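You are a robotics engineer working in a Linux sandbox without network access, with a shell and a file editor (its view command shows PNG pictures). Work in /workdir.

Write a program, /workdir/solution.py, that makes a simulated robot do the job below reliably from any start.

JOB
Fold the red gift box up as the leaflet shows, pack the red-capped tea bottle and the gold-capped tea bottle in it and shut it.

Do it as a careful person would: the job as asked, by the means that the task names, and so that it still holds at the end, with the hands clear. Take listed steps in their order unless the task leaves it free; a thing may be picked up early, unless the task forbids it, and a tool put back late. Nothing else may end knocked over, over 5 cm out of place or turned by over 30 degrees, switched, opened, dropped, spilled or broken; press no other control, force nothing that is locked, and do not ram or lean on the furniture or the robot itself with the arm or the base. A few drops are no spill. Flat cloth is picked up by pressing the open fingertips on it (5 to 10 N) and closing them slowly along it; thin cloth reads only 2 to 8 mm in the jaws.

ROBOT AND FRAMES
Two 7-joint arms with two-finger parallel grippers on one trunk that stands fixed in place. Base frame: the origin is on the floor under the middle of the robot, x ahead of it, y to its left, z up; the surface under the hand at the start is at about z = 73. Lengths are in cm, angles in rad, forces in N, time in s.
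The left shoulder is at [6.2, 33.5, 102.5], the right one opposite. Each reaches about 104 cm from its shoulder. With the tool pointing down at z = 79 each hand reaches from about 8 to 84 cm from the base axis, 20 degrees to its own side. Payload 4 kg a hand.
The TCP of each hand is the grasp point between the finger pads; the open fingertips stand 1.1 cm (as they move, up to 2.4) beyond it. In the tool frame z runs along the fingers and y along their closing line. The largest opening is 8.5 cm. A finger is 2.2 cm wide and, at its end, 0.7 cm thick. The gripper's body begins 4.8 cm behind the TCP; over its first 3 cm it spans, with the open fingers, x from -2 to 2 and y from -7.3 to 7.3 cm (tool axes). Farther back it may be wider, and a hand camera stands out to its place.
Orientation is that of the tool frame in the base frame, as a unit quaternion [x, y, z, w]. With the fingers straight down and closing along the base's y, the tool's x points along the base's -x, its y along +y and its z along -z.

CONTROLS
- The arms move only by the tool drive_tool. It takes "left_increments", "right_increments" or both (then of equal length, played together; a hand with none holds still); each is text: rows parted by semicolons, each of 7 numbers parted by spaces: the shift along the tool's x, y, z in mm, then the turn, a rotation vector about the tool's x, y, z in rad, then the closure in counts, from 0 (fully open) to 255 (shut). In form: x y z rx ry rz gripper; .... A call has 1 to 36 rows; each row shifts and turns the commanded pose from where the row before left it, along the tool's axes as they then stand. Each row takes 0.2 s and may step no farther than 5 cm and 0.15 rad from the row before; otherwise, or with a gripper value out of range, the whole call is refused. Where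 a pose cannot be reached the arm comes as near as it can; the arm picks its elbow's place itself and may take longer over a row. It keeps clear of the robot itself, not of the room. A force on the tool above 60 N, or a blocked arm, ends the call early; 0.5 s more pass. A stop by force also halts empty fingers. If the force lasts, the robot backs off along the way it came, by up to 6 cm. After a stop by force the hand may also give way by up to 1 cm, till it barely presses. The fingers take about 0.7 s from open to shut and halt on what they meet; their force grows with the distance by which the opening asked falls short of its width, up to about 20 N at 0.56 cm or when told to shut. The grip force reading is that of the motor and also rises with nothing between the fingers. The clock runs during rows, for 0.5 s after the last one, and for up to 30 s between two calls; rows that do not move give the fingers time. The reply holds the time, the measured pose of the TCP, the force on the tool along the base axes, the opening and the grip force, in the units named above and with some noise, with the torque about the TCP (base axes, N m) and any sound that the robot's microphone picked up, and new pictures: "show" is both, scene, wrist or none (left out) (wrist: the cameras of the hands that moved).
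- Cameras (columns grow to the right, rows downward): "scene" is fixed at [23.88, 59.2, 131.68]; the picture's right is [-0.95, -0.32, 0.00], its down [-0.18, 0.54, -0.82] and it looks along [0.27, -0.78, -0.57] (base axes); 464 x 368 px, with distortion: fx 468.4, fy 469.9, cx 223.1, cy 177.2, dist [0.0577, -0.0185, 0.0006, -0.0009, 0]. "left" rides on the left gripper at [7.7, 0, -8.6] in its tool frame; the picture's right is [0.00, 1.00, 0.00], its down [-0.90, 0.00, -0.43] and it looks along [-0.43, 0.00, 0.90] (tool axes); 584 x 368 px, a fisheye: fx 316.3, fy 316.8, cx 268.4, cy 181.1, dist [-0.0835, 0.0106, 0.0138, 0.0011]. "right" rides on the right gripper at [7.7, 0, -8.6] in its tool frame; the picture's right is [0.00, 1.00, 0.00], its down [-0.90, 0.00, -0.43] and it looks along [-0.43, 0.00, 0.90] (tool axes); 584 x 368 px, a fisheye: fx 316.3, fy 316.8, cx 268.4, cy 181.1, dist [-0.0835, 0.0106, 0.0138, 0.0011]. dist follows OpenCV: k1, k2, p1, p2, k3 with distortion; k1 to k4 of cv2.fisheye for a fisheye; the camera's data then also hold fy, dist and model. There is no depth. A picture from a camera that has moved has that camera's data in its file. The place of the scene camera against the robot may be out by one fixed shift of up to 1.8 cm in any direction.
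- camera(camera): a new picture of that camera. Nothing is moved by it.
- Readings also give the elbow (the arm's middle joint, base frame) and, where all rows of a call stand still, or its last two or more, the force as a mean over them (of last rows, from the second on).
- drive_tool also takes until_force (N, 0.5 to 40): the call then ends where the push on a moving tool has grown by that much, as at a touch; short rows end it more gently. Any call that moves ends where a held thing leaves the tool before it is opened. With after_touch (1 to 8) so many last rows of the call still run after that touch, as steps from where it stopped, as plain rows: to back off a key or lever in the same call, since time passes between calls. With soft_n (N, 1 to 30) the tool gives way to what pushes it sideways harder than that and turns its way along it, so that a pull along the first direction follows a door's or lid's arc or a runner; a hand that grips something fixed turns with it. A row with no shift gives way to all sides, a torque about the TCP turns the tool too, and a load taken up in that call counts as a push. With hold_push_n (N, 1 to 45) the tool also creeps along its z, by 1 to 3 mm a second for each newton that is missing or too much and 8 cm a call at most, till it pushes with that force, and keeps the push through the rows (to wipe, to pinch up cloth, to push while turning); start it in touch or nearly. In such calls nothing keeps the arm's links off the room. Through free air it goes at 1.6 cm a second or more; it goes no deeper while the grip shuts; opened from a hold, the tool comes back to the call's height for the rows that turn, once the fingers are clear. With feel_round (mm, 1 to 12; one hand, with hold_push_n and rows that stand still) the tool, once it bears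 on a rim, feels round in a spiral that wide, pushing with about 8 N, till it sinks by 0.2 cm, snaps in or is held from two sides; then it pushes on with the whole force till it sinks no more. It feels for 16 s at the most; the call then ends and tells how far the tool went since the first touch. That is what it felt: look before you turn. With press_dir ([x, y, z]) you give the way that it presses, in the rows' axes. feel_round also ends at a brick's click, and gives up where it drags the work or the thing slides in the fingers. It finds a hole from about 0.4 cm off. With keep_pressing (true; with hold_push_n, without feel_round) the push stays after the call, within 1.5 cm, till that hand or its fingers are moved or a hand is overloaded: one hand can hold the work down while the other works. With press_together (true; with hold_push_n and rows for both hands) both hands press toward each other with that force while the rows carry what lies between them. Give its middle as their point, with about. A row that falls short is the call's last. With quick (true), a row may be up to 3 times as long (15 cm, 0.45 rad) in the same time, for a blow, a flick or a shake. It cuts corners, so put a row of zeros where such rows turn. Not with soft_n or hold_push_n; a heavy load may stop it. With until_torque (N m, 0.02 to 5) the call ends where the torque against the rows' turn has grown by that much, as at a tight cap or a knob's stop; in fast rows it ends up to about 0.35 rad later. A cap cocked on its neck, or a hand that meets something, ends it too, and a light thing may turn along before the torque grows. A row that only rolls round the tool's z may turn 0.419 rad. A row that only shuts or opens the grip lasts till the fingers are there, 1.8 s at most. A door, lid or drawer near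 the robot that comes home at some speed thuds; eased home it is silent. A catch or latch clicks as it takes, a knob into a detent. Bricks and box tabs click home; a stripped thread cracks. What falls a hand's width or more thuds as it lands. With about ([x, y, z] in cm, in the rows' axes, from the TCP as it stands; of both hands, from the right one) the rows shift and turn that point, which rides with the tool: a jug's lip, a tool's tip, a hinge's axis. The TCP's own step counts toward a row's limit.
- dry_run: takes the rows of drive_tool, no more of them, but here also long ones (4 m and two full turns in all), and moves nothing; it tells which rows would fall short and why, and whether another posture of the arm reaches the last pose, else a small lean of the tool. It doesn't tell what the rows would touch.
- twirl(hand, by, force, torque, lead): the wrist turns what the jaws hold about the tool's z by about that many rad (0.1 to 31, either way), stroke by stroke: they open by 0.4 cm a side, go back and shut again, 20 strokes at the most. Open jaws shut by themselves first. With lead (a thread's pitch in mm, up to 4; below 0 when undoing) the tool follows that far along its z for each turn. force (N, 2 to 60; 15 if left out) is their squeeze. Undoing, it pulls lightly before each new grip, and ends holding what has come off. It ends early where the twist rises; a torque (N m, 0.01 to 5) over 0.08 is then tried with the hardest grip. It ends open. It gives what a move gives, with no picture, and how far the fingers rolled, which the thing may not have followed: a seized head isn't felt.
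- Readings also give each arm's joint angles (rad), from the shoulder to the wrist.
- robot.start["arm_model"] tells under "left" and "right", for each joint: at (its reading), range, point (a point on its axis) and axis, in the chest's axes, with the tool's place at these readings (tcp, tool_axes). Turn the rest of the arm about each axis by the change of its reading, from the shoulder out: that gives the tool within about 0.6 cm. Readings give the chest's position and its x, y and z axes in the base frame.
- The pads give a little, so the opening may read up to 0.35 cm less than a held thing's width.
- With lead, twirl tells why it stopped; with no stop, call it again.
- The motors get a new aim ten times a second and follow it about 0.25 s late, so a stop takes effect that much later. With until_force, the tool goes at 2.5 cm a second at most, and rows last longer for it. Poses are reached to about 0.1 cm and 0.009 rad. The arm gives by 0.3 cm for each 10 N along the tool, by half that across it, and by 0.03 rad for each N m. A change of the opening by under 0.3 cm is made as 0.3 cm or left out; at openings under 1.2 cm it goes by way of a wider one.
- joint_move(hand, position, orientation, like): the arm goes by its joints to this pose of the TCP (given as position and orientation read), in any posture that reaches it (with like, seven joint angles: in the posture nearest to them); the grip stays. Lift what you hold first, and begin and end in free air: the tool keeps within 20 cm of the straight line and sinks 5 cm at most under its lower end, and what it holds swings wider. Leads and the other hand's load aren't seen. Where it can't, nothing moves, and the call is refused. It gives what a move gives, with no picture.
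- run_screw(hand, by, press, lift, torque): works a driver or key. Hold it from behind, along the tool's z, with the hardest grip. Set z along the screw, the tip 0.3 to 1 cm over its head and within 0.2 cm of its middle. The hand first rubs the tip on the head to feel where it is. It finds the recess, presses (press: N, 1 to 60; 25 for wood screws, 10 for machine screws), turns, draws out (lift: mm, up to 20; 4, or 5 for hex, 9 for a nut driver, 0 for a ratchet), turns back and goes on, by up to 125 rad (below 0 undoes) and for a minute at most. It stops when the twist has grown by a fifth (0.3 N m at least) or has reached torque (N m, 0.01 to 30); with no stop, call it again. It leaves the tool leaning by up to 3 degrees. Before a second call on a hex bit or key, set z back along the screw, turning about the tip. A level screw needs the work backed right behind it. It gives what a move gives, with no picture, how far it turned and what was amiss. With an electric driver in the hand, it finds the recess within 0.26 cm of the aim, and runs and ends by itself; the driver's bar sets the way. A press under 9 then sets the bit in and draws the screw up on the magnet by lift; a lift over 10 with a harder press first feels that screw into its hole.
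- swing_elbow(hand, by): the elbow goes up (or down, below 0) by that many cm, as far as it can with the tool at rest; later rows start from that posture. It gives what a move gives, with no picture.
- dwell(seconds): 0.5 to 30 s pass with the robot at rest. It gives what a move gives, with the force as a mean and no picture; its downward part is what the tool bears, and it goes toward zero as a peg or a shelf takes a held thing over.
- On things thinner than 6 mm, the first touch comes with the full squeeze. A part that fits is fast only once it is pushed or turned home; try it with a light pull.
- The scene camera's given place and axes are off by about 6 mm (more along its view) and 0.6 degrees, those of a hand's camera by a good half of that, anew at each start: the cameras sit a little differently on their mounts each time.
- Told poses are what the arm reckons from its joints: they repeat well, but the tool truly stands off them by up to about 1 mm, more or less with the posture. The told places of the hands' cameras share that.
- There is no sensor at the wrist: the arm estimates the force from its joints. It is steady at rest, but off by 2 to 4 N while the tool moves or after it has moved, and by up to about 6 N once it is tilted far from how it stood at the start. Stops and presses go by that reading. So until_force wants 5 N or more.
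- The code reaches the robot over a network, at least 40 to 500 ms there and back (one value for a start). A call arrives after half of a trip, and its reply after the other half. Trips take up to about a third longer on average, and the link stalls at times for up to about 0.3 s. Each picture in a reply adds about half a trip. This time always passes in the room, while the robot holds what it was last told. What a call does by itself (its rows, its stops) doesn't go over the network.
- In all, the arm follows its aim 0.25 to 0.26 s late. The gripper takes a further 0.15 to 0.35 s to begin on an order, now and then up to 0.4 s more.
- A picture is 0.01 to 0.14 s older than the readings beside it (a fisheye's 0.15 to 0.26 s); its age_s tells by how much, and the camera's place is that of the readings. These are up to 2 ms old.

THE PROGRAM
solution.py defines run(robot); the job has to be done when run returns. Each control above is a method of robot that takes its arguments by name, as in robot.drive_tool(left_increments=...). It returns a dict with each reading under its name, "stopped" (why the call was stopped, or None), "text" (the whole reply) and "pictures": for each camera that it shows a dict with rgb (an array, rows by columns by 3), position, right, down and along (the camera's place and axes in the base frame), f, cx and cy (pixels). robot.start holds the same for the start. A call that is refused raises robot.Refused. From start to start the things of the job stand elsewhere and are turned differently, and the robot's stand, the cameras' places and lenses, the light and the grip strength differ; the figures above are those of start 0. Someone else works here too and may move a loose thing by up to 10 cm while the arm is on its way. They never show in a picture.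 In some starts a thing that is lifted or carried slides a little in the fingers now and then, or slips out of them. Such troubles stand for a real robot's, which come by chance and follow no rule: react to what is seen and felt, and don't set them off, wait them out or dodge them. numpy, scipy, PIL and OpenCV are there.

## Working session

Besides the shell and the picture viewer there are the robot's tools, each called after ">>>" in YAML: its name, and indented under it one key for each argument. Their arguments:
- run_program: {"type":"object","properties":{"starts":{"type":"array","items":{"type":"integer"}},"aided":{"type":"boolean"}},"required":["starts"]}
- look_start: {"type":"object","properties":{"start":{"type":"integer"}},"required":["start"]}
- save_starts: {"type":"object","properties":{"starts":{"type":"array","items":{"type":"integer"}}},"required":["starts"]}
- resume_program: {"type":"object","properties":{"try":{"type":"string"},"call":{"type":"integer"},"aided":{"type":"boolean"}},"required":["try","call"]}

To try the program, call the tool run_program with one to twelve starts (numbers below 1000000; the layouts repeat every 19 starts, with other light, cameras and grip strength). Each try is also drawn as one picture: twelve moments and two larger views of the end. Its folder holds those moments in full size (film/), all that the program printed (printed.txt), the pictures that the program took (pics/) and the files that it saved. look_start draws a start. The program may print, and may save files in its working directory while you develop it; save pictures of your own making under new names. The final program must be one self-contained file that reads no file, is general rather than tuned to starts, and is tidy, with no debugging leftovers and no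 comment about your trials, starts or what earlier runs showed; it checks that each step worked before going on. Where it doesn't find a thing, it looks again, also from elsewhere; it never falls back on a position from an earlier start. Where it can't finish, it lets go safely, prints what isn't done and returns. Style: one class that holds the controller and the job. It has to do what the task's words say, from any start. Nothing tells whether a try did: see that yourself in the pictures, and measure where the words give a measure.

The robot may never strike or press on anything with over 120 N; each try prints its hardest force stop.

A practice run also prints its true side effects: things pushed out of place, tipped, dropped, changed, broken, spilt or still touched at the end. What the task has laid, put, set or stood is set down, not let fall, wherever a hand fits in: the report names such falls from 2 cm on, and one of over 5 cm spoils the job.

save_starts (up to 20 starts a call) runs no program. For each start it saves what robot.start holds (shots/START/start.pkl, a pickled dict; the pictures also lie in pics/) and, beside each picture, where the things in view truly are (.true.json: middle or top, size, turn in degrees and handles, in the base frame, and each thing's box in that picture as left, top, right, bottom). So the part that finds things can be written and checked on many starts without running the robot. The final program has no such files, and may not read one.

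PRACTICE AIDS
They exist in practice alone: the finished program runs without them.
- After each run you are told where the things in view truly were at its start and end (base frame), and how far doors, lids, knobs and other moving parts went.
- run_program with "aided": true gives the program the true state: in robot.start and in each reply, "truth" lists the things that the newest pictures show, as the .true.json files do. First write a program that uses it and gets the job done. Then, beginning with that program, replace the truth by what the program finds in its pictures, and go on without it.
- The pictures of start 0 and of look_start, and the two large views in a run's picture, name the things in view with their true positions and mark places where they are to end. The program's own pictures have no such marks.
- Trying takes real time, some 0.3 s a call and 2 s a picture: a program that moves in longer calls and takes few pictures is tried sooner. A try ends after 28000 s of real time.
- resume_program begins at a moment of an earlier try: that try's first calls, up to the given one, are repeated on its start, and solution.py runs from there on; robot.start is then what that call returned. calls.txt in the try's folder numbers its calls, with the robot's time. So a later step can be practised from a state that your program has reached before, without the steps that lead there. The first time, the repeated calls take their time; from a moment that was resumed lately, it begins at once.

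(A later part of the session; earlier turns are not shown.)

```bash
cd /workdir; cat src/b_arm.py src/d_fold.py
```

```text
class GiftBoxPacker:
    """Moves the arms, finds the things and does the job. A step that goes wrong raises RuntimeError."""

    def __init__(self, robot):
        self.robot = robot
        self.readings = robot.start
        self.goal = {hand: (*self.pose(hand), closure(robot.start[hand + '_opening'])) for hand in SIDE}
        self.clicks = 0
        self.place = np.array([48., 0., -90.])              # x, y and yaw of the box frame
        self.folds = dict.fromkeys(PANELS, 0.)
        self.mounts = {hand: np.zeros(6) for hand in SIDE}  # shift and turn of each camera on its mount
        self.bottles = {}                                   # x, y, tilt and heading of each
        self.room = None                                    # free room round each cell of the table
        self.near = self.far = None                         # x of the table's edge and of the leaflet's stand

    # ------------------------------------------------------------------ the arms

    def pose(self, hand):
        turn = Rotation.from_quat(self.readings[hand + '_orientation']).as_matrix()
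        return np.array(self.readings[hand + '_position'], float), turn

    def opening(self, hand):
        return self.readings[hand + '_opening']

    def force(self, hand):
        return np.array(self.readings[hand + '_contact_force'], float)

    def to_base(self, points, place=None):
        x, y, yaw = self.place if place is None else place
        return np.asarray(points, float) @ rot(Z, yaw).T + [x, y, TABLE]

    def key(self, tip, turn, opening=0, offset=(0, 0, 0), place=None):
        """The key that puts the middle of the fingertips, or a point that far off it, at a spot in the box frame."""
        turn = rot(Z, (self.place if place is None else place)[2]) @ turn
        return self.to_base(tip, place) - turn @ (offset + overhang(opening) * Z), turn, closure(opening)

    def against(self, point, normal, turn, press=0.):
        """The key that sets the shut fingertips against a face."""
        return self.key(point + normal * (depth(turn, -normal) - press), turn)

    def move(self, hand, *keys, **options):
        self.drive({hand: keys}, **options)

    def drive(self, paths, step=4., turn=.14, still=0, **options):
        """Lead hands through their keys together, in rows of at most `step` cm and `turn` rad, then `still` rows."""
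        rows = {hand: [self.goal[hand]] for hand in paths}
        for i in range(max(map(len, paths.values()))):
            legs = {hand: (rows[hand][-1], keys[min(i, len(keys) - 1)]) for hand, keys in paths.items()}
            count = 1
            for hand, (start, end) in legs.items():
                turns = Rotation.from_matrix([between(hand, start, end, share)[1] for share in np.linspace(0, 1, 9)])
                sweep = 8 * (turns[:-1].inv() * turns[1:]).magnitude().max()
                count = max(count, int(np.ceil(max(np.linalg.norm(end[0] - start[0]) / step, sweep / turn) - 1e-6)))
            for hand, (start, end) in legs.items():
                rows[hand] += [between(hand, start, end, j / count) for j in range(1, count + 1)]
        self.play({hand: keys[1:] + keys[-1:] * still for hand, keys in rows.items()}, **options)

    def play(self, rows, show='none', exact=True, loaded=False, patience=12, **options):
        """Send rows of keys as increments, and go on where a call ends early for a harmless reason."""
        count = max(map(len, rows.values()))
        increments = {}
        for hand, keys in rows.items():
            lines = []
            for (position, turn, _), key in zip([self.goal[hand], *keys], keys[:MOST_ROWS]):
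                row = [*turn.T @ (key[0] - position) * 10, *Rotation.from_matrix(turn.T @ key[1]).as_rotvec()]
                lines.append(' '.join(f'{value:.5f}' for value in row) + f' {key[2]}')
            increments[hand + '_increments'] = '; '.join(lines)
        try:
            self.note(self.robot.drive_tool(show=show if count <= MOST_ROWS else 'none', **increments, **options))
        except self.robot.Refused as refusal:
            raise RuntimeError(f'a move was refused ({refusal})') from refusal
        stop = self.readings['stopped'] or ''
        stopped = re.search(r'row (\d+)', stop)
        short = re.search(r'out of reach.*?row (\d+).*?short by ([\d.]+) cm and ([\d.]+) rad', self.readings['text'])
        done = int((stopped or short)[1]) if stopped or short else min(count, MOST_ROWS)
        self.goal.update({hand: keys[min(done, count) - 1] for hand, keys in rows.items()})
        self.resync(SIDE if stop else rows if short else ())
        if 'as was asked' in stop:
            return
        if 'left the tool' in stop and not loaded:              # card that springs off a finger counts as that, too
            done -= 1
        elif stop:
            raise RuntimeError(stop)
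        elif short and exact and (float(short[2]) > 1 or float(short[3]) > .15):
            raise RuntimeError('a pose was out of reach')
        if done < count and patience:
            rest = {hand: keys[done:] for hand, keys in rows.items()}
            self.drive(rest, show=show, exact=exact, loaded=loaded, patience=patience - 1, **options)

    def note(self, readings):
        self.readings = readings
        self.clicks += ' '.join(re.findall(r'heard:.*', readings['text'])).count('click')

    def resync(self, hands):
        """After a stop, the robot counts increments from where the hands are."""
        self.goal.update({hand: (*self.pose(hand), self.goal[hand][2]) for hand in hands})

    def wait(self, seconds):
        self.note(self.robot.dwell(seconds=seconds))

    def rise(self, keys):
        """Bring hands to keys high over the table, straight up at first."""
        self.drive({hand: [lifted(self.goal[hand], 24), key] for hand, key in keys.items()}, exact=False)

    def straighten(self, keys):
        """Take up keys in free air with the arms in their usual posture."""
        for hand, (position, turn, grip) in keys.items():
            for shift in (0 * X, 5 * X, 6 * Z, 8 * (X + Z)):
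                try:
                    self.note(self.robot.joint_move(hand=hand, position=list(position + shift), like=POSTURE,
                                                    orientation=list(Rotation.from_matrix(turn).as_quat())))
                except self.robot.Refused:
                    continue
                self.goal[hand] = (position + shift, turn, grip)
                self.resync(SIDE if self.readings['stopped'] else ())
                break

    def withdraw(self):
        """Let go of what the fingers hold and take both hands back and up from the work."""
        paths = {}
        for hand, key in self.goal.items():
            if self.opening(hand) > .15:
                key = gripping(key, OPEN if self.opening(hand) < 3 else self.opening(hand) + 2)
            back = (key[0] + 3 * (Z - key[1][:, 2]), *key[1:])
            paths[hand] = [key] * 7 + ([back, raised(back, 14)] if key[0][2] < TABLE + 20 else [])
        try:
            self.drive(paths, step=1.5, exact=False)
        except RuntimeError as trouble:
            print(f'The hands could not withdraw fully: {trouble}.')

    # ------------------------------------------------------------------ creasing the blank

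    def hold(self, hand, spot, turn, opening, pull=0):
        """Press the card onto the table, pulling along v against a push; returns the keys that lift the hand off."""
        tip = np.array([*spot, BOARD + depth(turn, -Z, opening)])
        down, pulling = self.key(tip, turn, opening), self.key(tip + pull * Y, turn, opening)
        self.move(hand, raised(down, 12), raised(down, 1.5), still=1)
        self.move(hand, raised(down, -1), raised(pulling, -1.8), step=.6, still=1)
        return raised(down, 2), raised(down, 14)

    def prise(self, hand, pivot, axis, edge, turn, top):
        """Raise a flat flap by pushing on its free edge with the shut fingers and carrying it along its arc."""
        inward = np.cross(axis, Z)

        def at(angle, push, height=0.):
            return self.key(swing(pivot, axis, angle, [*edge, 0])[0] + inward * (push - 1.1) + Z * height, turn)

        first = np.degrees(.4 / ((pivot - [*edge, 0]) @ inward))
        self.move(hand, at(0, -1.3, 8), at(0, -1.3, 1), still=1)
        self.move(hand, at(0, -1.2, .3), at(0, -1, -.15), at(0, 1, -.12), step=.5, still=2)
        self.move(hand, at(first, 1), step=.3, still=2)         # a small lift first takes the edge off the table
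        self.move(hand, at(first, -1), step=1, still=1)
        self.move(hand, at(0, -1, -.15), at(0, 1.3, -.12), step=.5, still=2)
        for angle in np.linspace(first, top, 7):
            self.move(hand, at(angle, 1.3), step=.3)

    def pinch(self, hand, panel):
        self.move(hand, gripping(self.goal[hand]))
        if not .05 < self.opening(hand) < 1:
            raise RuntimeError(f'the {panel} is not between the fingers')

    def front_hand(self):
        """The hand on the side where the front wall lies, unless that is too near to its shoulder."""
        hand = 'right' if np.cos(np.radians(self.place[2])) > 0 else 'left'
        edge = self.to_base([5 * SIDE[hand], -15, 0])[:2]
        return hand if np.linalg.norm(edge - SHOULDER[hand]) > 28 else OTHER[hand]

    def clearance(self):
        """Room to spare for a finger to stand on the table before the edge of the front wall."""
        return self.to_base([3.5 * SIDE[self.front_hand()], -15.8, 0])[0] - max(self.near - .6, PLATFORM + .5)

    def drag_blank(self):
        """Press lightly on the blank and drag it ahead, away from the edge of the table."""
        hand, down = self.front_hand(), self.key([0, -3, BOARD], aim(0), 7)
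        ahead = (down[0] + (1 - self.clearance()) * X, *down[1:])
        self.approach({hand: [raised(down, 16)]})
        self.move(hand, raised(down, 1.5), still=1)
        self.move(hand, raised(down, -.5), raised(down, -.5), raised(ahead, -.5), step=.5, still=2)
        self.move(hand, raised(ahead, 2), raised(ahead, 16))

    def fold_front_wall(self):
        """Prise the wall up and, aside of the other hand, hold it folded over so far that it springs back upright."""
        hand = self.front_hand()
        side = SIDE[hand]
        holding, clear = rot(Z, 20 * side) @ aim(0, lean(30, 0, -1)), self.key([7.5 * side, -12.35, 6], aim(0))

        def at(angle):
            return self.against(*folded('front wall', [angle], (7.5 * side, -11.95, 0)), aim(0), .2)

        self.approach({OTHER[hand]: [self.key([2.5 * side, 2, 20], holding, OPEN)],
                       hand: [self.key([13 * side, -16, 22], aim(0))]})
        off = self.hold(OTHER[hand], (2.5 * side, 2), holding, OPEN, pull=-.7)
        self.prise(hand, *PANELS['front wall'][1:3], (3.5 * side, -13.35), aim(0), 55)
        self.move(hand, *map(at, np.linspace(85, 136, 7)), step=.7)
        self.wait(6)
        self.move(hand, *map(at, (122, 108, 94, 80)), clear, raised(clear, 8), step=2)
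        self.move(hand, self.key([13 * side, -13, 20], aim(0)))
        self.move(OTHER[hand], *off)

    def slide_box(self, hand, target):
        """Pinch the raised front wall and slide the box to a place, clear of the platform and the leaflet's stand."""
        side, start = SIDE[hand], self.place.copy()
        way = np.array([*(target - start)[:2], wrap(target[2] - start[2])])
        heading = min((90, -90), key=lambda heading: max(abs(wrap(yaw + 90 + heading - 35 * side))
                                                         for yaw in (start[2], target[2])))

        def at(height, opening, place):
            point = folded('front wall', [82], (5 * side, -6.7 - height, MID))[0]
            return self.key(point, aim(heading, lean(8, 0, 1)), opening, place=place)

        places = [start + share * way for share in np.linspace(0, 1, 13)[1:]]
        corners = outlines(self.folds.values())
        for place in places[:-1]:
            ahead = corners @ rot(Z, place[2])[0]
            place[0] = max(min(place[0], self.far - 3 - ahead.max()), PLATFORM - ahead.min())
        self.approach({hand: [at(16, 4, start)]})
        self.move(hand, at(8, 4, start), at(3, 4, start), still=1)
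        self.pinch(hand, 'front wall')
        self.move(hand, *[at(3, 0, place) for place in places], step=1.5, turn=.06, still=1)
        self.place = places[-1]
        self.move(hand, at(3, 4, self.place))
        self.move(hand, at(16, 4, self.place))

    def crease_back_wall(self):
        """Hold the back wall down and swing the bottom up by the front wall, which leaves the lid unbent."""
        def at(angle, opening=0, height=3):
            wall = np.interp(angle, [start, 96], [82, 34])
            tip = folded('front wall', [wall, angle], (5, -6.7 - height, MID))[0]
            return self.key(tip, rot(X, 90 - wall - angle) @ aim(-90, lean(20, -1, 0)), opening)

        start, holding = self.folds['bottom'], aim(0, lean(38, .9, -1))
        self.approach({'right': [at(start, 4, 16)], 'left': [self.key([-12, 12, 22], holding)]})
        self.move('right', at(start, 4, 8), at(start, 4), still=1)
        self.pinch('right', 'front wall')
        off = self.hold('left', (-4, 10.2), holding, 0)
        self.move('right', *map(at, np.linspace(start, 96, 9)[1:]), step=1.2, loaded=True)
        self.wait(5)
        self.pinch('right', 'front wall')
        self.move('right', *map(at, (80, 65, 50)), step=2, still=1, loaded=True)
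        self.move('left', off[0], self.key([-24, 10, 18], holding))
        self.move('right', *map(at, (40, 30, 20, 10, 0)), step=2, still=1, loaded=True)
        self.move('right', at(0, 4))
        self.move('right', at(0, 4, 16))

    def fold_back_wall(self):
        """Push the back wall over from behind, first by the edge of the tuck and then by the lid."""
        def edge(angle):
            return self.key(folded('back wall', [angle], (-2, 32.5, 0))[0] + [0, .9, -3], aim(0))

        def face(angle, radius):
            return self.against(*folded('back wall', [angle], (-2, 6.7 + radius, 0)), aim(0))

        start = self.folds['back wall'] - 10
        self.approach({'left': [self.key([-16, 26, 28], aim(0)), raised(edge(start), 8)],
                       'right': [self.key([18, -1, 18], BESIDE)]})
        off = self.hold('right', (14, 0), BESIDE, 0)
        over = [face(96, 20), face(108, 16), face(120, 14), face(130, 11), face(136, 9)]
        self.move('left', *map(edge, np.linspace(start, 88, 6)), *over, step=1.5)
        self.wait(6)
        self.move('left', *over[3::-1], *map(edge, (88, 75, 62)), raised(edge(60), 7), step=2.5)
        self.drive({'left': [self.key([-22, 18, 28], aim(0))], 'right': [off[0], self.key([22, -1, 18], BESIDE)]})

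    def fold_ears(self, hand):
        side = SIDE[hand]
        holding = aim(-90 * side, lean(18, side, 0))
        self.approach({hand: [self.key([20 * side, 0, 22], aim(-60 * side, tilt(.3 * side, 0)))],
                       OTHER[hand]: [self.key([-9 * side, -1, 24], holding, 6)]})
        off = self.hold(OTHER[hand], (-3 * side, -.5), holding, 6)
        for wall, end, wide in (('back', 1, .75), ('front', -1, 0)):    # at the back, the hand keeps wide of the wing
            def at(angle, gap=0., height=0.):
                point, normal = folded(f'{hand} {wall} ear', [angle, self.folds[wall + ' wall'] + 2],
                                       (14.1 * side, 9 * end, 0))
                heading, u, v = (np.interp(angle, [0, 90, 155], values)
                                 for values in ((0, 80, 90 + 10 * end), (.35, .65, .85), (.22, .05, -.22)))
                turn = aim(-side * heading, tilt(side * (u + wide * (1 - angle / 155)), end * v))
                return self.against(point + height * (Z + wide * side * X), normal, turn, .1 - gap)

            if self.folds[f'{hand} {wall} ear'] < 72:
                self.move(hand, at(0, 5 - 2 * wide, 10), at(0, 4 - 2 * wide), at(0, 2), still=1)
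                self.move(hand, *map(at, [*np.linspace(0, 90, 7), *np.linspace(90, 153, 6)[1:]]), step=.8)
                self.wait(6)
                self.move(hand, *map(at, (136, 119, 102, 85)), at(80, 2), at(80, 4, 9), step=2)
        self.move(OTHER[hand], *off)

    def raise_inner_wall(self, hand):
        side = SIDE[hand]
        turn, holding = aim(-90 * side), aim(90 * side, lean(3, side, 0))
        pivot, axis = np.array([16.6 * side, 0, MID]), -side * Y

        def at(angle):
            leaning = aim(-90 * side, lean(np.interp(angle, [40, 60, 90, 110], [0, 15, 35, 42]), -side, 0))
            return self.against(*swing(pivot, axis, angle, (22.1 * side, 0, 0)), leaning, .2)

        self.approach({hand: [self.key([27 * side, 0, 16], turn)],
                       OTHER[hand]: [self.key([-2 * side, -6, 24], aim(0), 7),
                                     self.key([10 * side, -2, 16], holding, 7)]})
        off = self.hold(OTHER[hand], (11.9 * side, -.7), holding, 7)
        self.prise(hand, pivot, axis, (23.55 * side, 0), turn, 40)
        self.move(hand, *map(at, (60, 75, 90, 100, 112)), step=.7)
        self.wait(5)
        self.move(hand, at(90), at(60), self.key([26 * side, 0, 5], turn), self.key([28 * side, 0, 16], turn), step=2)
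        self.move(OTHER[hand], *off, self.key([0, -6, 24], aim(0), 6))

    def raise_outer_wall(self, hand):
        """Crease the inner wall right over, so that it stays square, and prise the outer wall up by its far edge."""
        side, panel = SIDE[hand], hand + ' outer wall'
        turn, holding = aim(-90 * side), aim(-90 * side, lean(18, side, 0))

        def over(angle):
            pivot = np.array([16.6 * side, 0, MID + .35 * angle / 180])
            return self.against(*swing(pivot, -side * Y, angle, (21.8 * side, -.7, 0)),
                                aim(-90 * side, lean(15, -side, 0)), .2)

        def edge(angle, push):
            return self.key(folded(panel, [angle], (16.85 * side, -.7, 0))[0] + side * (1.1 - push) * X, turn)

        def face(angle):
            return self.key(folded(panel, [angle], (16.2 * side, -.7, 0))[0] + side * .6 * X, turn)

        self.approach({hand: [self.key([28 * side, 0, 16], turn)],
                       OTHER[hand]: [self.key([-9 * side, -2, 24], holding, 6)]})
        off = self.hold(OTHER[hand], (-3.5 * side, 0), holding, 5)
        self.move(hand, self.key([25 * side, 0, 4], turn), over(50), still=1)
        self.move(hand, *map(over, np.linspace(70, 170, 7)), step=.8)
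        self.wait(6)
        self.move(hand, *map(over, (150, 125, 100, 85)), self.key([19.5 * side, 0, 3], turn), step=2)
        self.move(hand, edge(0, -1), edge(0, .9), step=.5, still=2)
        self.move(hand, *[edge(angle, 1) for angle in (8, 16, 24, 32, 42)], step=.4, still=1)
        self.move(hand, *map(face, (52, 60, 68, 74)), step=.5)
        self.wait(5)
        self.move(hand, face(60), edge(45, 0), self.key([21 * side, 0, 5], turn), self.key([25 * side, 0, 9], turn),
                  step=1.5)
        self.drive({OTHER[hand]: off, hand: [self.key([20 * side, -6, 20], aim(0))]})

    # ------------------------------------------------------------------ locking the ends

    def brace_walls(self):
        """Hold the back and front wall upright with the left hand on their ears; returns the keys that take it off."""
        opening, pushing = 6.3, aim(0, tilt(.5, -.25))
        clear = self.key([-18, -2, 20], aim(-90, lean(40, 1, 0)), opening)
        waiting = self.key([6, -14, 16], pushing)

        def at(v, z, roll=10, u=-9.5):
            turn = rot(X, -roll) @ rot(Z, 5) @ aim(-90, lean(78, 1, 0))
            return self.key([u, v, z], turn, opening, (-1.1, -opening / 2, -2))

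        def push(angle):
            return self.against(*folded('front wall', [angle], (-6, -12, 0)), pushing, .2)

        self.approach({'left': [clear], 'right': [waiting]})
        self.move('left', at(5, 11, u=-16), at(6, 8, u=-13), at(6, 7.9), still=1)
        self.move('left', at(6, 6.9), at(4.6, 6.6), at(3.25, 6.1), at(3.25, 5.6), step=.3, still=1)
        self.move('right', self.key([0, -14, 14], pushing), push(50), still=1)
        self.move('right', push(70), push(91), step=.5, still=1)
        self.move('left', at(3.25, 5.1, 0), turn=.04, still=2)
        self.move('right', push(60), waiting)
        self.folds.update({'front wall': 90, 'back wall': 90})
        return raised(self.goal['left'], 4.5), clear

    def roll_wall(self, hand):
        """Take the outer and inner wall between the fingers and shut them round the ears."""
        side = SIDE[hand]

        def outer_finger(u, z, angle, opening, back):
            turn = rot(X, 38 * back) @ aim(0, lean(angle, -side, 0))
            return self.key([side * u, .5, z], turn, opening, (0, side * opening / 2, 0))

        def raising(wall, radius, angle, back):
            u, _, z = folded('right outer wall', [wall], (9.62 + radius, 0, 0))[0]
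            return outer_finger(u, z, angle, OPEN, back)

        def rolling(bend, radius, z, back):
            top = np.interp(bend, [135, 180], [0, 75])
            point = folded('right inner wall', [bend - top, top, 90], (17.02 + radius, 0, 0))[0]
            span = np.array([9.72 - point[0], (point[2] - z) / np.cos(np.radians(38 * back))])
            return outer_finger(9.72, z, np.degrees(np.arctan2(span[1], span[0])), np.linalg.norm(span), back)

        self.move(hand, outer_finger(26, 16, 30, OPEN, 0), outer_finger(26, 7, 45, OPEN, 0),
                  outer_finger(19, 3.6, 50, OPEN, 0), raising(45, 5.4, 50, 0), still=1)
        self.move(hand, raising(60, 5.2, 50, .3), raising(75, 5, 48, .6), raising(89, 4.6, 45, .7), step=.7, still=1)
        for stage in ((90, 4.8, 4.6, .8), (105, 4.8, 4.3, .8), (120, 4.6, 4, .9), (135, 4.4, 3.8, 1),
                      (150, 4.2, 3.6, 1), (170, 4, 3.2, 1)):
            self.move(hand, rolling(*stage), step=.5, turn=.08, still=2, until_force=30)
            if closure(self.opening(hand) - 1.2) < self.goal[hand][2] and self.opening(hand) > 4:
                raise RuntimeError('the inner wall is stuck between the fingers')
        self.astride(hand, 3, 0, step=.5)
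        self.astride(hand, 2.2, 0)

    def astride(self, hand, z, opening, v=.5, step=.3, still=3):
        """Move with one finger on either side of the doubled end wall."""
        self.move(hand, self.key([9.28 * SIDE[hand], v, z], rot(X, 38) @ aim(0), opening), step=step, still=still)

    def latch_wall(self, hand):
        """Pinch the doubled wall, press on its top with the palm till both tabs click in, and press them home."""
        self.clicks = 0
        for opening in (.8, .9, .72, .8):
            self.astride(hand, 2, 1.8)
            self.astride(hand, 1.9, opening)
            for z in (1, .4, .1, -.15, -.35, -.55):
                self.astride(hand, z, opening)
                if self.clicks >= 2 or np.linalg.norm(self.force(hand)) > 50:
                    break
            self.wait(3)
            self.astride(hand, 2, opening, step=1, still=1)
            if self.clicks >= 2:
                self.astride(hand, 2, 1.8)
                self.astride(hand, .3, 1.8)
                self.wait(3)
                break
        opening = 4 if self.clicks else OPEN
        self.astride(hand, 2.8, opening)
        self.astride(hand, 9, opening, v=-4, step=4, still=0)
        self.move(hand, self.key([20 * SIDE[hand], -4, 18], aim(0), opening))

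    def lock_right_end(self):
        off = self.brace_walls()
        self.look(hands=['right'])
        self.roll_wall('right')
        self.move('left', off[0], step=1.5)
        self.latch_wall('right')
        self.move('left', off[1])

    def lock_left_end(self):
        down = self.key([9.3, 0, 7], aim(-90, lean(20, -1, 0)))
        self.approach({'right': [raised(down, 10)]})
        self.move('right', raised(down, 1.5), still=1)
        self.move('right', raised(down, -1), step=.6, still=1)
        self.roll_wall('left')
        self.latch_wall('left')
        self.move('right', raised(down, 2), raised(down, 12))

    # ------------------------------------------------------------------ the lid

    def fold_wing(self, hand):
        """Push a wing of the upright lid round from behind, while the other hand holds the bottom down."""
        side, holding = SIDE[hand], aim(0, lean(20, 0, 1))

        def at(angle, gap=0.):
            lid = self.folds['lid'] + 9 * np.cos(np.radians(angle)) * min(angle / 15, 1)    # the lid gives a little
            u, v = (np.interp(angle, [0, 90, 150], values) for values in ((1.2, 1.2, .8), (.4, -.3, -.9)))
            return self.against(*folded(hand + ' wing', [angle, lid, 90], (12.4 * side, 17.9, 0)),
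                                aim(0, tilt(side * u, v)), -gap)

        beside = self.key([19 * side, 10, 14], aim(0, tilt(1.2 * side, 0)))
        self.approach({hand: [raised(beside, 6)], OTHER[hand]: [self.key([-6 * side, -7, 22], holding, 6)]})
        off = self.hold(OTHER[hand], (-1.5 * side, -.4), holding, 6)
        self.move(hand, beside, at(0, 3), still=1)
        self.move(hand, *map(at, np.linspace(0, 148, 11)), step=.8)
        self.wait(6)
        self.move(hand, *map(at, (130, 110, 90)), at(80, 2), beside, step=2)
        self.move(OTHER[hand], *off)

    def hold_corner(self):
        """The left hand's key on top of the left end wall, clear of the lid."""
        return self.key([-9.6, -4.5, 7], aim(90, lean(27, 1, 0)))

    def fold_tuck(self):
        """Pinch the tuck and take it back and down, which folds it in and also opens the lid wide."""
        def at(lid, tuck, opening=0, radius=2.6):
            tip = folded('tuck', [tuck, lid, 90], (0, 26.45 + radius, MID))[0]
            return self.key(tip, rot(X, lid + tuck) @ aim(-90), opening)

        start, end, rest = np.array([[self.folds['lid'], self.folds['tuck']], [-110, 144], [-62, 85]])
        down = self.hold_corner()
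        self.approach({'right': [at(*start, 5, 11)], 'left': [raised(down, 10)]})
        self.move('left', raised(down, 1.5), still=1)
        self.move('left', raised(down, -1), step=.6, still=1)
        self.move('right', at(*start, 5), still=1)
        self.pinch('right', 'tuck')
        self.move('right', *[at(*angles) for angles in np.linspace(start, end, 10)], step=1.2, loaded=True)
        self.wait(6)
        self.pinch('right', 'tuck')
        self.move('right', *[at(*angles) for angles in np.linspace(end, rest, 5)], step=2, still=1, loaded=True)
        self.move('right', at(*rest, 4))
        self.drive({'right': [at(*rest, 4, 12)], 'left': [raised(down, 10)]})

    def on_lid(self, angle, gap=0.):
        """The right hand's key on the outside of the lid."""
        return self.against(*folded('lid', [angle, 90], (3.5, 24.7, 0)), aim(0, tilt(.25, 0)), -gap)

    def bring_lid_over(self):
        """Hook the lid's edge with the right hand and swing it over the box, which the left hand holds down."""
        def edge(angle, gap=0., back=0.):
            turn = aim(0, tilt(np.interp(angle, [-58, 30], [.5, .25]), np.interp(angle, [-58, -10], [-.2, 0])))
            tip = folded('lid', [angle, 90], (3.5, 26.45, 0))[0] + (.9 + gap) * Y + turn[:, 2] * (2.2 - back)
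            return self.key(tip, turn)

        start, down = min(self.folds['lid'], 0), self.hold_corner()
        self.approach({'right': [edge(start, 2.5, 10)], 'left': [raised(down, 10)]})
        self.drive({'right': [edge(start, 2)], 'left': [raised(down, 1.5)]}, still=1)
        self.move('left', raised(down, -1), step=.6, still=1)
        self.move('right', *map(edge, np.linspace(start, 0, 7)), *map(self.on_lid, (15, 30, 45)), step=1.5, still=1)
        self.move('left', raised(down, 1.5), self.key([-20, -9, 15], aim(90, lean(20, 1, .5))))
        self.move('right', self.on_lid(52), step=.8)
        self.wait(4)
        self.move('right', *map(self.on_lid, (35, 20, 5)), self.on_lid(5, 2), raised(self.on_lid(5, 2), 8), step=2)

    def shut_lid(self):
        """The right hand brings the lid down while the left steers the tuck inside the front wall."""
        def tuck(angle, gap=0.):
            return self.against(*folded('tuck', [angle, 54, 90], (-4.5, 31.4, 0)), guiding, -gap)

        def guide(v, z):
            return self.against(np.array([-4.5, v, z]), unit([0, -1, .2]), guiding)

        start, first, guiding = min(self.folds['lid'], 50), min(self.folds['tuck'], 95) - 5, aim(90, tilt(-.35, -.55))
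        self.approach({'right': [raised(self.on_lid(start, 2), 7)],
                       'left': [self.key([-18, -9, 15], aim(90, lean(20, 1, .5)))]})
        self.move('right', self.on_lid(start, 2), *map(self.on_lid, np.linspace(start, 56, 5)), step=1.5)
        self.move('left', tuck(first, 3.5), step=2, still=1)
        self.move('left', *map(tuck, np.linspace(first, 105, 6)), guide(-4.9, 9.6), step=.6, still=1)
        unloaded = self.force('right')[2]
        for angle, v, z in ((59, -4.7, 9.4), (62, -4.7, 9.1), (65, -4.8, 8.9), (68, -5.2, 8.8), (71, -5.6, 8.8)):
            self.drive({'right': [self.on_lid(angle)], 'left': [guide(v, z)]}, step=.4, still=1)
            if self.force('right')[2] > unloaded + 10:
                self.move('right', self.on_lid(45), step=1)
                self.move('left', guide(-12, 11), step=1.5)
                raise RuntimeError('the tuck stands on the front wall')
        self.move('left', guide(-9, 9.5), guide(-12, 16), self.key([-22, -10, 26], aim(45)))
        self.move('right', *map(self.on_lid, (76, 81, 85)), step=.4, still=2, until_force=18)
        if self.readings['stopped']:
            raise RuntimeError('something keeps the lid from going down')
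        self.move('right', *map(self.on_lid, (88, 90, 92, 94)), step=.4, still=2, until_force=25)
        self.wait(5)
        self.move('right', self.on_lid(90, 2), self.on_lid(90, 14), step=1)
```

```bash
cd /workdir; cat src/e_bottle.py src/f_job.py; cat dev/cast.py; cat dev/mk.sh; ls runs/091_start1003 runs/091_start1003/pics
```

```text
    # ------------------------------------------------------------------ the bottles

    def bottle_hand(self, name):
        return 'left' if self.bottles[name][1] > 0 else 'right'

    def lying(self, name):
        return self.bottles[name][2] > 45

    def to_box(self, spot):
        return (spot[:2] - self.place[:2]) @ rot(Z, self.place[2])[:2, :2]

    def in_box(self, spot):
        return np.all(np.abs(self.to_box(spot)) < [8, 5.5])

    def holds(self, hand, width=CAP_WIDTH):
        return abs(self.opening(hand) - width) < .5

    def grip(self, hand, width=CAP_WIDTH):
        self.move(hand, gripping(self.goal[hand]))
        if not self.holds(hand, width):
            self.move(hand, gripping(self.goal[hand], width + 2))
            raise RuntimeError('the bottle is not between the fingers')

    def hover(self, hand, name, key):
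        """Look at a bottle from a key over it, and follow it till it is seen twice in the same place."""
        for _ in range(4):
            before = self.bottles[name]
            self.move(hand, key(), still=1, show='wrist', exact=False)
            if not self.find_bottle(name, self.views(), before, 13) or self.bottles[name][2] != before[2]:
                break
            if np.linalg.norm((self.bottles[name] - before)[:2]) < 1.5:
                return
        raise RuntimeError('the bottle is not as it was seen')

    def carry(self, name, spot, height=LOW):
        """Take a standing bottle by its cap to a spot and set it down by touch, as it may slide in the fingers."""
        hand = self.bottle_hand(name)
        distance = np.linalg.norm(self.bottles[name][:2] - SHOULDER[hand])
        turn = aim(-90, lean(np.clip(1.5 * (distance - 55), 0, 45), 1, 0))

        def over(spot, level, opening=0):
            floor = TABLE + BOARD * self.in_box(spot)
            return np.array([*spot[:2], floor + CAP_HEIGHT + .1 + level]) - .6 * turn[:, 2], turn, closure(opening)

        def bring(start, end):
            """Tells how high over the floor the hand came to rest."""
            self.move(hand, over(start, height), over(end, height), step=2.5, still=1, loaded=True)
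            for level, step in ((LOW, .5), (0, .2)):
                if not self.readings['stopped']:
                    self.move(hand, over(end, level), step=step, still=1, loaded=True, until_force=8)
            return (self.goal[hand][0] - over(end, 0)[0])[2]

        self.hover(hand, name, lambda: over(self.bottles[name], 12, OPEN))
        start = self.bottles[name]
        self.move(hand, over(start, 5, OPEN), over(start, 0, OPEN), still=1)
        self.grip(hand)
        if height > LOW:
            self.watch(OTHER[hand])
        try:
            gap = bring(start, spot)
            if gap > 3:
                raise RuntimeError('something is under the bottle')
        except RuntimeError:
            if self.holds(hand):
                bring(self.goal[hand][0] + .6 * turn[:, 2], start)
            raise
        if gap > height - .4:                                   # it has slid down, and its dragged foot trails behind
            self.move(hand, over(spot + 2.5 * unit(start[:2] - spot), gap), step=.5)
        self.move(hand, gripping(self.goal[hand], 6))
        self.move(hand, raised(self.goal[hand], 9))
        self.bottles[name] = np.array([*spot, 0, 0])

    def lay_down(self, name, v):
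        """Tip a bottle that stands in the box over by its cap, till it lies along the box at v."""
        spot = self.to_box(self.bottles[name])

        def at(angle, opening=0., back=0.):
            late = np.clip((angle - 45) / 45, 0, 1)
            cap = [np.interp(angle, [0, 50, 90], [spot[0], -6.2, BOTTLE_HEIGHT / 2 - CAP_HEIGHT]),
                   spot[1] + late * (v - spot[1]),
                   BOARD + np.interp(angle, [0, 10, 80, 90], [0, .4, .4, 0])
                   + CAP_HEIGHT * np.cos(np.radians(angle)) + BOTTLE_RADIUS * np.sin(np.radians(angle))]
            turn = rot(Y, -angle) @ rot(Z, -15 * np.sign(v) * late) @ np.column_stack([Z, Y, -X])
            return gripping(self.key(cap + turn[:, 2] * (1 - back), turn, CAP_WIDTH), opening)

        self.move('right', raised(at(0, 6, 8), 8), at(0, 6, 8))
        self.watch('left')
        self.move('right', at(0, 6), still=1)
        self.grip('right')
        self.move('right', *map(at, (*np.arange(7.5, 60, 7.5), *range(60, 91, 5))), step=1.2, turn=.1, still=1)
        self.move('right', at(90, 4.6), still=2)
        self.move('right', at(90, 4.6, 5), at(90, 4.6, 14), step=2)

    def stand_up(self, name):
        """Take a lying bottle round its middle, turn it upright in the air and set it down by touch at the side."""
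        hand, spot = self.bottle_hand(name), self.parking_spot(name)

        def over(level, opening=0):
            x, y, _, heading = self.bottles[name]
            turn = aim(heading - 90) @ rot(Y, -12)
            return np.array([x, y, TABLE + BOTTLE_RADIUS + level]), turn, closure(opening)

        def upright(level):
            return np.array([*spot, TABLE + BOTTLE_HEIGHT / 2 + level]), aim(-90, lean(78, 1, 0)), closure(0)

        self.hover(hand, name, lambda: over(14, OPEN))
        self.move(hand, over(0, OPEN), still=1, exact=False)
        self.grip(hand, 2 * BOTTLE_RADIUS)
        self.move(hand, over(10), upright(6), upright(2.5), step=2.5, still=1, exact=False, loaded=True)
        self.move(hand, upright(-2), step=.3, exact=False, loaded=True, until_force=8)
        self.move(hand, gripping(self.goal[hand], OPEN))
        self.move(hand, raised(self.goal[hand], 14))

    # ------------------------------------------------------------------ the job

    def attempt(self, what, step, look, done, tries=7):
        """Do a step and look, till it is seen to have worked."""
        for _ in range(tries):
            if done():
                return
            try:
                step()
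            except RuntimeError as trouble:
                print(f'While trying to {what}: {trouble}.')
                self.withdraw()
            look()
        if not done():
            raise RuntimeError(f'could not {what}')

    def fold(self, what, step, angles, slack=16, along=()):
        """Attempt a step that has to bring hinges to these angles, less the slack; others move along with them."""
        self.attempt(what, step, lambda: self.look({**angles, **dict(along)}),
                     lambda: all(self.folds[name] > angle - slack for name, angle in angles.items()))

    def shift(self, hand, x, y):
        target = np.array([x, y, -90.])
        self.attempt('slide the box into place', lambda: self.slide_box(hand(), target), self.look,
                     lambda: np.linalg.norm((self.place - target)[:2]) < 2 and abs(wrap(self.place[2] + 90)) < 4)

    def park(self, name):
        spot = self.parking_spot(name)
        self.attempt(f'put the {name}-capped bottle aside',
                     lambda: self.stand_up(name) if self.lying(name) else self.carry(name, spot),
                     lambda: self.seek_bottle(name),
                     lambda: np.linalg.norm(self.bottles[name][:2] - spot) < 3 and not self.lying(name))

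    def clear_table(self):
        for name in list(self.bottles):
            self.park(name)
        self.look()

    def form_box(self):
        self.attempt('draw the blank onto the table', self.drag_blank, self.look, lambda: self.clearance() > 0)
        self.fold('fold the front wall up', self.fold_front_wall, {'front wall': 74})
        self.shift(self.front_hand, min(38, self.far - 40), 6)
        self.fold('crease the back wall', self.crease_back_wall, {'back wall': 42}, 10, {'bottom': 0})
        self.folds['bottom'] = 0
        self.fold('fold the back wall up', self.fold_back_wall, {'back wall': 69})
        self.shift(lambda: 'right', min(50, self.far - 20), 0)
        for hand in ('right', 'left'):
            self.fold(f'fold the {hand} ears in', lambda: self.fold_ears(hand),
                      {hand + ' back ear': 88, hand + ' front ear': 88})
        for hand, lock in (('right', self.lock_right_end), ('left', self.lock_left_end)):
            self.fold(f'raise the {hand} inner wall', lambda: self.raise_inner_wall(hand), {hand + ' inner wall': 59})
            self.fold(f'raise the {hand} outer wall', lambda: self.raise_outer_wall(hand),
                      {hand + ' outer wall': 42, hand + ' inner wall': 94})
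            square = dict.fromkeys([f'{hand} {name}' for name in LOCKED] + ['front wall', 'back wall'], 90)
            self.fold(f'lock the {hand} end', lock, {hand + ' outer wall': 90}, 10, square)
            self.folds.update(square)
        for hand in SIDE:
            self.fold(f'fold the {hand} wing in', lambda: self.fold_wing(hand), {hand + ' wing': 87})
        self.fold('fold the tuck in', self.fold_tuck, {'tuck': 85}, along={'lid': -62})

    def pack(self, name, spot, v):
        """Bring a bottle beside the box, lift it in with a fresh grip, stand it at a spot and lay it down at v."""
        def step():
            bottle = self.bottles[name]
            inside, beside = self.to_base([[*spot, 0], [15 * SIDE[self.bottle_hand(name)], spot[1] - 1, 0]])[:, :2]
            if self.lying(name):
                self.stand_up(name)
            elif np.linalg.norm(bottle[:2] - inside) < 1.2:
                self.lay_down(name, v)
            elif self.in_box(bottle):
                self.carry(name, inside)
            elif np.linalg.norm(bottle[:2] - beside) < 4:
                self.carry(name, inside, HIGH)
            else:
                self.carry(name, beside)

        def look():
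            if not self.find_bottle(name, self.look(), self.place, 20):
                self.seek_bottle(name)
                self.look()

        self.attempt(f'pack the {name}-capped bottle', step, look,
                     lambda: self.lying(name) and self.in_box(self.bottles[name]), tries=12)

    def pack_bottles(self):
        self.pack('red', (5, .5), 3)
        free = -np.sign(self.to_box(self.bottles['red'])[1])
        self.pack('gold', (5, 3.2 * free), 2.7 * free)

    def shut_box(self):
        self.fold('bring the lid over', self.bring_lid_over, {'lid': 8}, along={'tuck': self.folds['tuck']})
        self.fold('shut the lid', self.shut_lid, {'lid': 91}, 7, {'tuck': 88})

    def run(self):
        stages = {'find the things': self.survey, 'make room': self.clear_table, 'fold the box up': self.form_box,
                  'pack the bottles': self.pack_bottles, 'shut the box': self.shut_box}
        for what, stage in list(stages.items()):
            try:
                stage()
            except RuntimeError as trouble:
                self.withdraw()
                print(f'Stopped: {trouble}. Not done: {", ".join(stages)}.')
                return
            del stages[what]
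        print('The box is folded up, packed with both bottles and shut.')


def run(robot):
    GiftBoxPacker(robot).run()
import glob,cv2,json,numpy as np,sys,os,pickle
sys.path.insert(0,'/workdir/dev')
exec(''.join(open(f).read() for f in sorted(glob.glob('/workdir/src/[a-f]_*.py'))))
from lay import things
def job():
    j=GiftBoxPacker.__new__(GiftBoxPacker); j.mounts={h:np.zeros(6) for h in SIDE}; j.folds=dict.fromkeys(PANELS,0.); j.bottles={}; return j
def stats(n,pic,hand):
    j=job(); b=things(n%19)['red gift box']; j.place=np.array([*b['centre'][:2],b['yaw']])
    v=SimpleNamespace(hand=hand,lens=pic,position=np.array(pic['position'],float),axes=np.array([pic[a] for a in('right','down','along')],float))
    im=np.asarray(pic['rgb'],np.float32)+1; m=silhouette(j.project(v,j.model(j.state())),im.shape[:2]).astype(np.uint8)
    ok=np.zeros_like(m); ok[:170]=1
    inner=cv2.erode(m,np.ones((9,9)))*ok>0; ring=(cv2.dilate(m,np.ones((61,61)))-cv2.dilate(m,np.ones((13,13))))*ok>0
    if inner.sum()<200: return None
    return np.median(im[inner],0),np.median(im[ring],0)
if __name__=='__main__':
    R=[]
    for d in glob.glob('/workdir/shots/*'):
        n=int(d.split('/')[-1]); st=pickle.load(open(d+'/start.pkl','rb'))
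        for h in SIDE:
            s=stats(n,st['pictures'][h],h)
            if s: R.append((n,h,*s))
    for d in glob.glob('/workdir/runs/09[01]*'):
        n=int(d.split('start')[-1])
        for h in SIDE:
            f=sorted(glob.glob(d+'/pics/*_%s.png'%h))[1]; p=json.load(open(f[:-3]+'json')); p['rgb']=cv2.imread(f)[...,::-1]
            R.append((n,h,*stats(n,p,h)))
    A=np.array([[n,h=='right',*np.log([c[1]/c[0],c[2]/c[0],t[1]/t[0],t[2]/t[0]]),c[0],t[0]] for n,h,c,t in R])
    A=np.column_stack([A,A[:,2]-A[:,4],A[:,3]-A[:,5]])
    np.set_printoptions(precision=2,suppress=True,linewidth=160); print(len(A),'n hand card(g/r b/r) table(g/r b/r) cardR tableR dG dB')
    print(np.percentile(A,[0,2,10,50,90,98,100],axis=0)[:,2:])
    o=A[:,4].argsort(); print(A[o[:3]]); print(A[o[-6:]]); print(A[A[:,8].argsort()[-4:]])
#!/bin/bash
cd /workdir; cat src/[a-f]_*.py "$@" > solution.py; python3 -m py_compile solution.py && wc -l solution.py
runs/091_start1003:
calls.txt
film
film.png
pics
printed.txt
solution.py

runs/091_start1003/pics:
000_left.json
000_left.png
000_right.json
000_right.png
000_scene.json
000_scene.png
009_left.json
009_left.png
009_right.json
009_right.png
031_left.json
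031_left.png
031_right.json
031_right.png
032_left.json
032_left.png
032_right.json
032_right.png
033_left.json
033_left.png
033_right.json
033_right.png
035_left.json
035_left.png
035_right.json
035_right.png
036_left.json
036_left.png
036_right.json
036_right.png
037_left.json
037_left.png
037_right.json
037_right.png
038_left.json
038_left.png
038_right.json
038_right.png
039_left.json
039_left.png
039_right.json
039_right.png
041_left.json
041_left.png
041_right.json
041_right.png
042_left.json
042_left.png
042_right.json
042_right.png
043_left.json
043_left.png
043_right.json
043_right.png
044_left.json
044_left.png
044_right.json
044_right.png
045_left.json
045_left.png
045_right.json
045_right.png
052_left.json
052_left.png
052_right.json
052_right.png
059_left.json
059_left.png
059_right.json
059_right.png
```

```bash
cd /workdir; python3 -c "
import cv2,numpy as np
d='runs/091_start1003/pics/'
ims=[np.hstack([cv2.imread(d+f'{n}_{h}.png') for h in ('left','right')]) for n in ('000','009','045')]
cv2.imwrite('/tmp/a.png',np.vstack(ims))
"; cat runs/091_start1003/printed.txt; head -70 runs/091_start1003/calls.txt | cut -c1-200; ls shots | wc -l; ls shots | tr '\n' ' '
```

```text
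Stopped: the box is not found in the shape that it should have. Not done: find the things, make room, fold the box up, pack the bottles, shut the box.
1 1.9 s drive_tool
2 9.6 s joint_move
3 17.6 s joint_move
4 18.6 s drive_tool
5 19.5 s joint_move
6 20.2 s joint_move
7 21.2 s drive_tool
8 26.4 s drive_tool
9 27.5 s drive_tool
10 28.4 s drive_tool
11 29.3 s drive_tool
12 30.1 s drive_tool
13 31.0 s drive_tool
14 31.8 s drive_tool
15 32.7 s drive_tool
16 33.7 s drive_tool
17 34.6 s drive_tool
18 35.3 s drive_tool
19 36.1 s drive_tool
20 36.9 s drive_tool
21 39.2 s joint_move
22 40.4 s drive_tool
23 41.4 s drive_tool
24 42.4 s drive_tool
25 43.5 s drive_tool
26 44.5 s drive_tool
27 45.5 s drive_tool
28 46.5 s drive_tool
29 47.5 s drive_tool
30 48.5 s drive_tool
31 49.4 s drive_tool
32 50.5 s drive_tool
33 51.5 s drive_tool
34 52.5 s drive_tool
35 59.2 s drive_tool
36 62.6 s joint_move
37 67.0 s joint_move
38 68.0 s drive_tool
39 73.7 s drive_tool
40 83.8 s joint_move
41 90.2 s joint_move
42 91.2 s drive_tool
43 94.6 s drive_tool
19
0 1 10 11 12 13 14 15 16 17 18 2 3 4 5 6 7 8 9 
```

View /tmp/a.png

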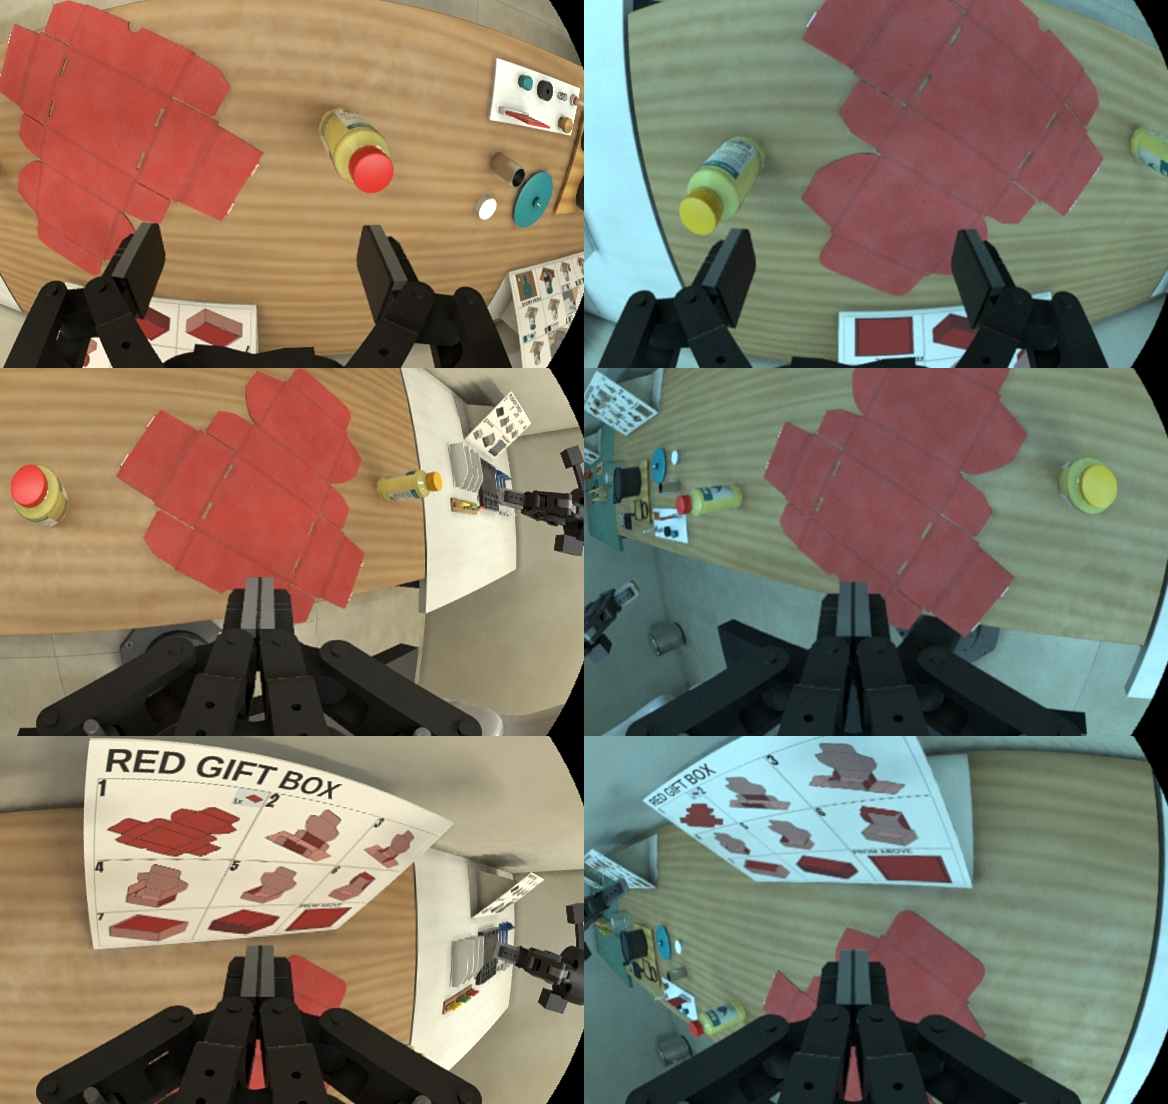

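>>> save_starts:
  starts: [5000,5001,5002,5003,5004,5005,5006,5007,5008,5009,5010,5011,5012,5013,5014,5015,5016,5017,5018,5019]

```text
shots/5000: start.pkl, pics/000_scene.true.json, pics/000_right.true.json, pics/000_left.true.json
shots/5001: start.pkl, pics/000_scene.true.json, pics/000_right.true.json, pics/000_left.true.json
shots/5002: start.pkl, pics/000_scene.true.json, pics/000_right.true.json, pics/000_left.true.json
shots/5003: start.pkl, pics/000_scene.true.json, pics/000_right.true.json, pics/000_left.true.json
shots/5004: start.pkl, pics/000_scene.true.json, pics/000_right.true.json, pics/000_left.true.json
shots/5005: start.pkl, pics/000_scene.true.json, pics/000_right.true.json, pics/000_left.true.json
shots/5006: start.pkl, pics/000_scene.true.json, pics/000_right.true.json, pics/000_left.true.json
shots/5007: start.pkl, pics/000_scene.true.json, pics/000_right.true.json, pics/000_left.true.json
shots/5008: start.pkl, pics/000_scene.true.json, pics/000_right.true.json, pics/000_left.true.json
shots/5009: start.pkl, pics/000_scene.true.json, pics/000_right.true.json, pics/000_left.true.json
shots/5010: start.pkl, pics/000_scene.true.json, pics/000_right.true.json, pics/000_left.true.json
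shots/5011: start.pkl, pics/000_scene.true.json, pics/000_right.true.json, pics/000_left.true.json
shots/5012: start.pkl, pics/000_scene.true.json, pics/000_right.true.json, pics/000_left.true.json
shots/5013: start.pkl, pics/000_scene.true.json, pics/000_right.true.json, pics/000_left.true.json
shots/5014: start.pkl, pics/000_scene.true.json, pics/000_right.true.json, pics/000_left.true.json
shots/5015: start.pkl, pics/000_scene.true.json, pics/000_right.true.json, pics/000_left.true.json
shots/5016: start.pkl, pics/000_scene.true.json, pics/000_right.true.json, pics/000_left.true.json
shots/5017: start.pkl, pics/000_scene.true.json, pics/000_right.true.json, pics/000_left.true.json
shots/5018: start.pkl, pics/000_scene.true.json, pics/000_right.true.json, pics/000_left.true.json
shots/5019: start.pkl, pics/000_scene.true.json, pics/000_right.true.json, pics/000_left.true.json
```

>>> save_starts:
  starts: [5020,5021,5022,5023,5024,5025,5026,5027,5028,5029,5030,5031,5032,5033,5034,5035,5036,5037,5038,5039]

```text
shots/5020: start.pkl, pics/000_scene.true.json, pics/000_right.true.json, pics/000_left.true.json
shots/5021: start.pkl, pics/000_scene.true.json, pics/000_right.true.json, pics/000_left.true.json
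shots/5022: start.pkl, pics/000_scene.true.json, pics/000_right.true.json, pics/000_left.true.json
shots/5023: start.pkl, pics/000_scene.true.json, pics/000_right.true.json, pics/000_left.true.json
shots/5024: start.pkl, pics/000_scene.true.json, pics/000_right.true.json, pics/000_left.true.json
shots/5025: start.pkl, pics/000_scene.true.json, pics/000_right.true.json, pics/000_left.true.json
shots/5026: start.pkl, pics/000_scene.true.json, pics/000_right.true.json, pics/000_left.true.json
shots/5027: start.pkl, pics/000_scene.true.json, pics/000_right.true.json, pics/000_left.true.json
shots/5028: start.pkl, pics/000_scene.true.json, pics/000_right.true.json, pics/000_left.true.json
shots/5029: start.pkl, pics/000_scene.true.json, pics/000_right.true.json, pics/000_left.true.json
shots/5030: start.pkl, pics/000_scene.true.json, pics/000_right.true.json, pics/000_left.true.json
shots/5031: start.pkl, pics/000_scene.true.json, pics/000_right.true.json, pics/000_left.true.json
shots/5032: start.pkl, pics/000_scene.true.json, pics/000_right.true.json, pics/000_left.true.json
shots/5033: start.pkl, pics/000_scene.true.json, pics/000_right.true.json, pics/000_left.true.json
shots/5034: start.pkl, pics/000_scene.true.json, pics/000_right.true.json, pics/000_left.true.json
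shots/5035: start.pkl, pics/000_scene.true.json, pics/000_right.true.json, pics/000_left.true.json
shots/5036: start.pkl, pics/000_scene.true.json, pics/000_right.true.json, pics/000_left.true.json
shots/5037: start.pkl, pics/000_scene.true.json, pics/000_right.true.json, pics/000_left.true.json
shots/5038: start.pkl, pics/000_scene.true.json, pics/000_right.true.json, pics/000_left.true.json
shots/5039: start.pkl, pics/000_scene.true.json, pics/000_right.true.json, pics/000_left.true.json
```

>>> save_starts:
  starts: [5040,5041,5042,5043,5044,5045,5046,5047,5048,5049,5050,5051,5052,5053,5054,5055,5056,5057,5058,5059]

```text
shots/5040: start.pkl, pics/000_scene.true.json, pics/000_right.true.json, pics/000_left.true.json
shots/5041: start.pkl, pics/000_scene.true.json, pics/000_right.true.json, pics/000_left.true.json
shots/5042: start.pkl, pics/000_scene.true.json, pics/000_right.true.json, pics/000_left.true.json
shots/5043: start.pkl, pics/000_scene.true.json, pics/000_right.true.json, pics/000_left.true.json
shots/5044: start.pkl, pics/000_scene.true.json, pics/000_right.true.json, pics/000_left.true.json
shots/5045: start.pkl, pics/000_scene.true.json, pics/000_right.true.json, pics/000_left.true.json
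shots/5046: start.pkl, pics/000_scene.true.json, pics/000_right.true.json, pics/000_left.true.json
shots/5047: start.pkl, pics/000_scene.true.json, pics/000_right.true.json, pics/000_left.true.json
shots/5048: start.pkl, pics/000_scene.true.json, pics/000_right.true.json, pics/000_left.true.json
shots/5049: start.pkl, pics/000_scene.true.json, pics/000_right.true.json, pics/000_left.true.json
shots/5050: start.pkl, pics/000_scene.true.json, pics/000_right.true.json, pics/000_left.true.json
shots/5051: start.pkl, pics/000_scene.true.json, pics/000_right.true.json, pics/000_left.true.json
shots/5052: start.pkl, pics/000_scene.true.json, pics/000_right.true.json, pics/000_left.true.json
shots/5053: start.pkl, pics/000_scene.true.json, pics/000_right.true.json, pics/000_left.true.json
shots/5054: start.pkl, pics/000_scene.true.json, pics/000_right.true.json, pics/000_left.true.json
shots/5055: start.pkl, pics/000_scene.true.json, pics/000_right.true.json, pics/000_left.true.json
shots/5056: start.pkl, pics/000_scene.true.json, pics/000_right.true.json, pics/000_left.true.json
shots/5057: start.pkl, pics/000_scene.true.json, pics/000_right.true.json, pics/000_left.true.json
shots/5058: start.pkl, pics/000_scene.true.json, pics/000_right.true.json, pics/000_left.true.json
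shots/5059: start.pkl, pics/000_scene.true.json, pics/000_right.true.json, pics/000_left.true.json
```

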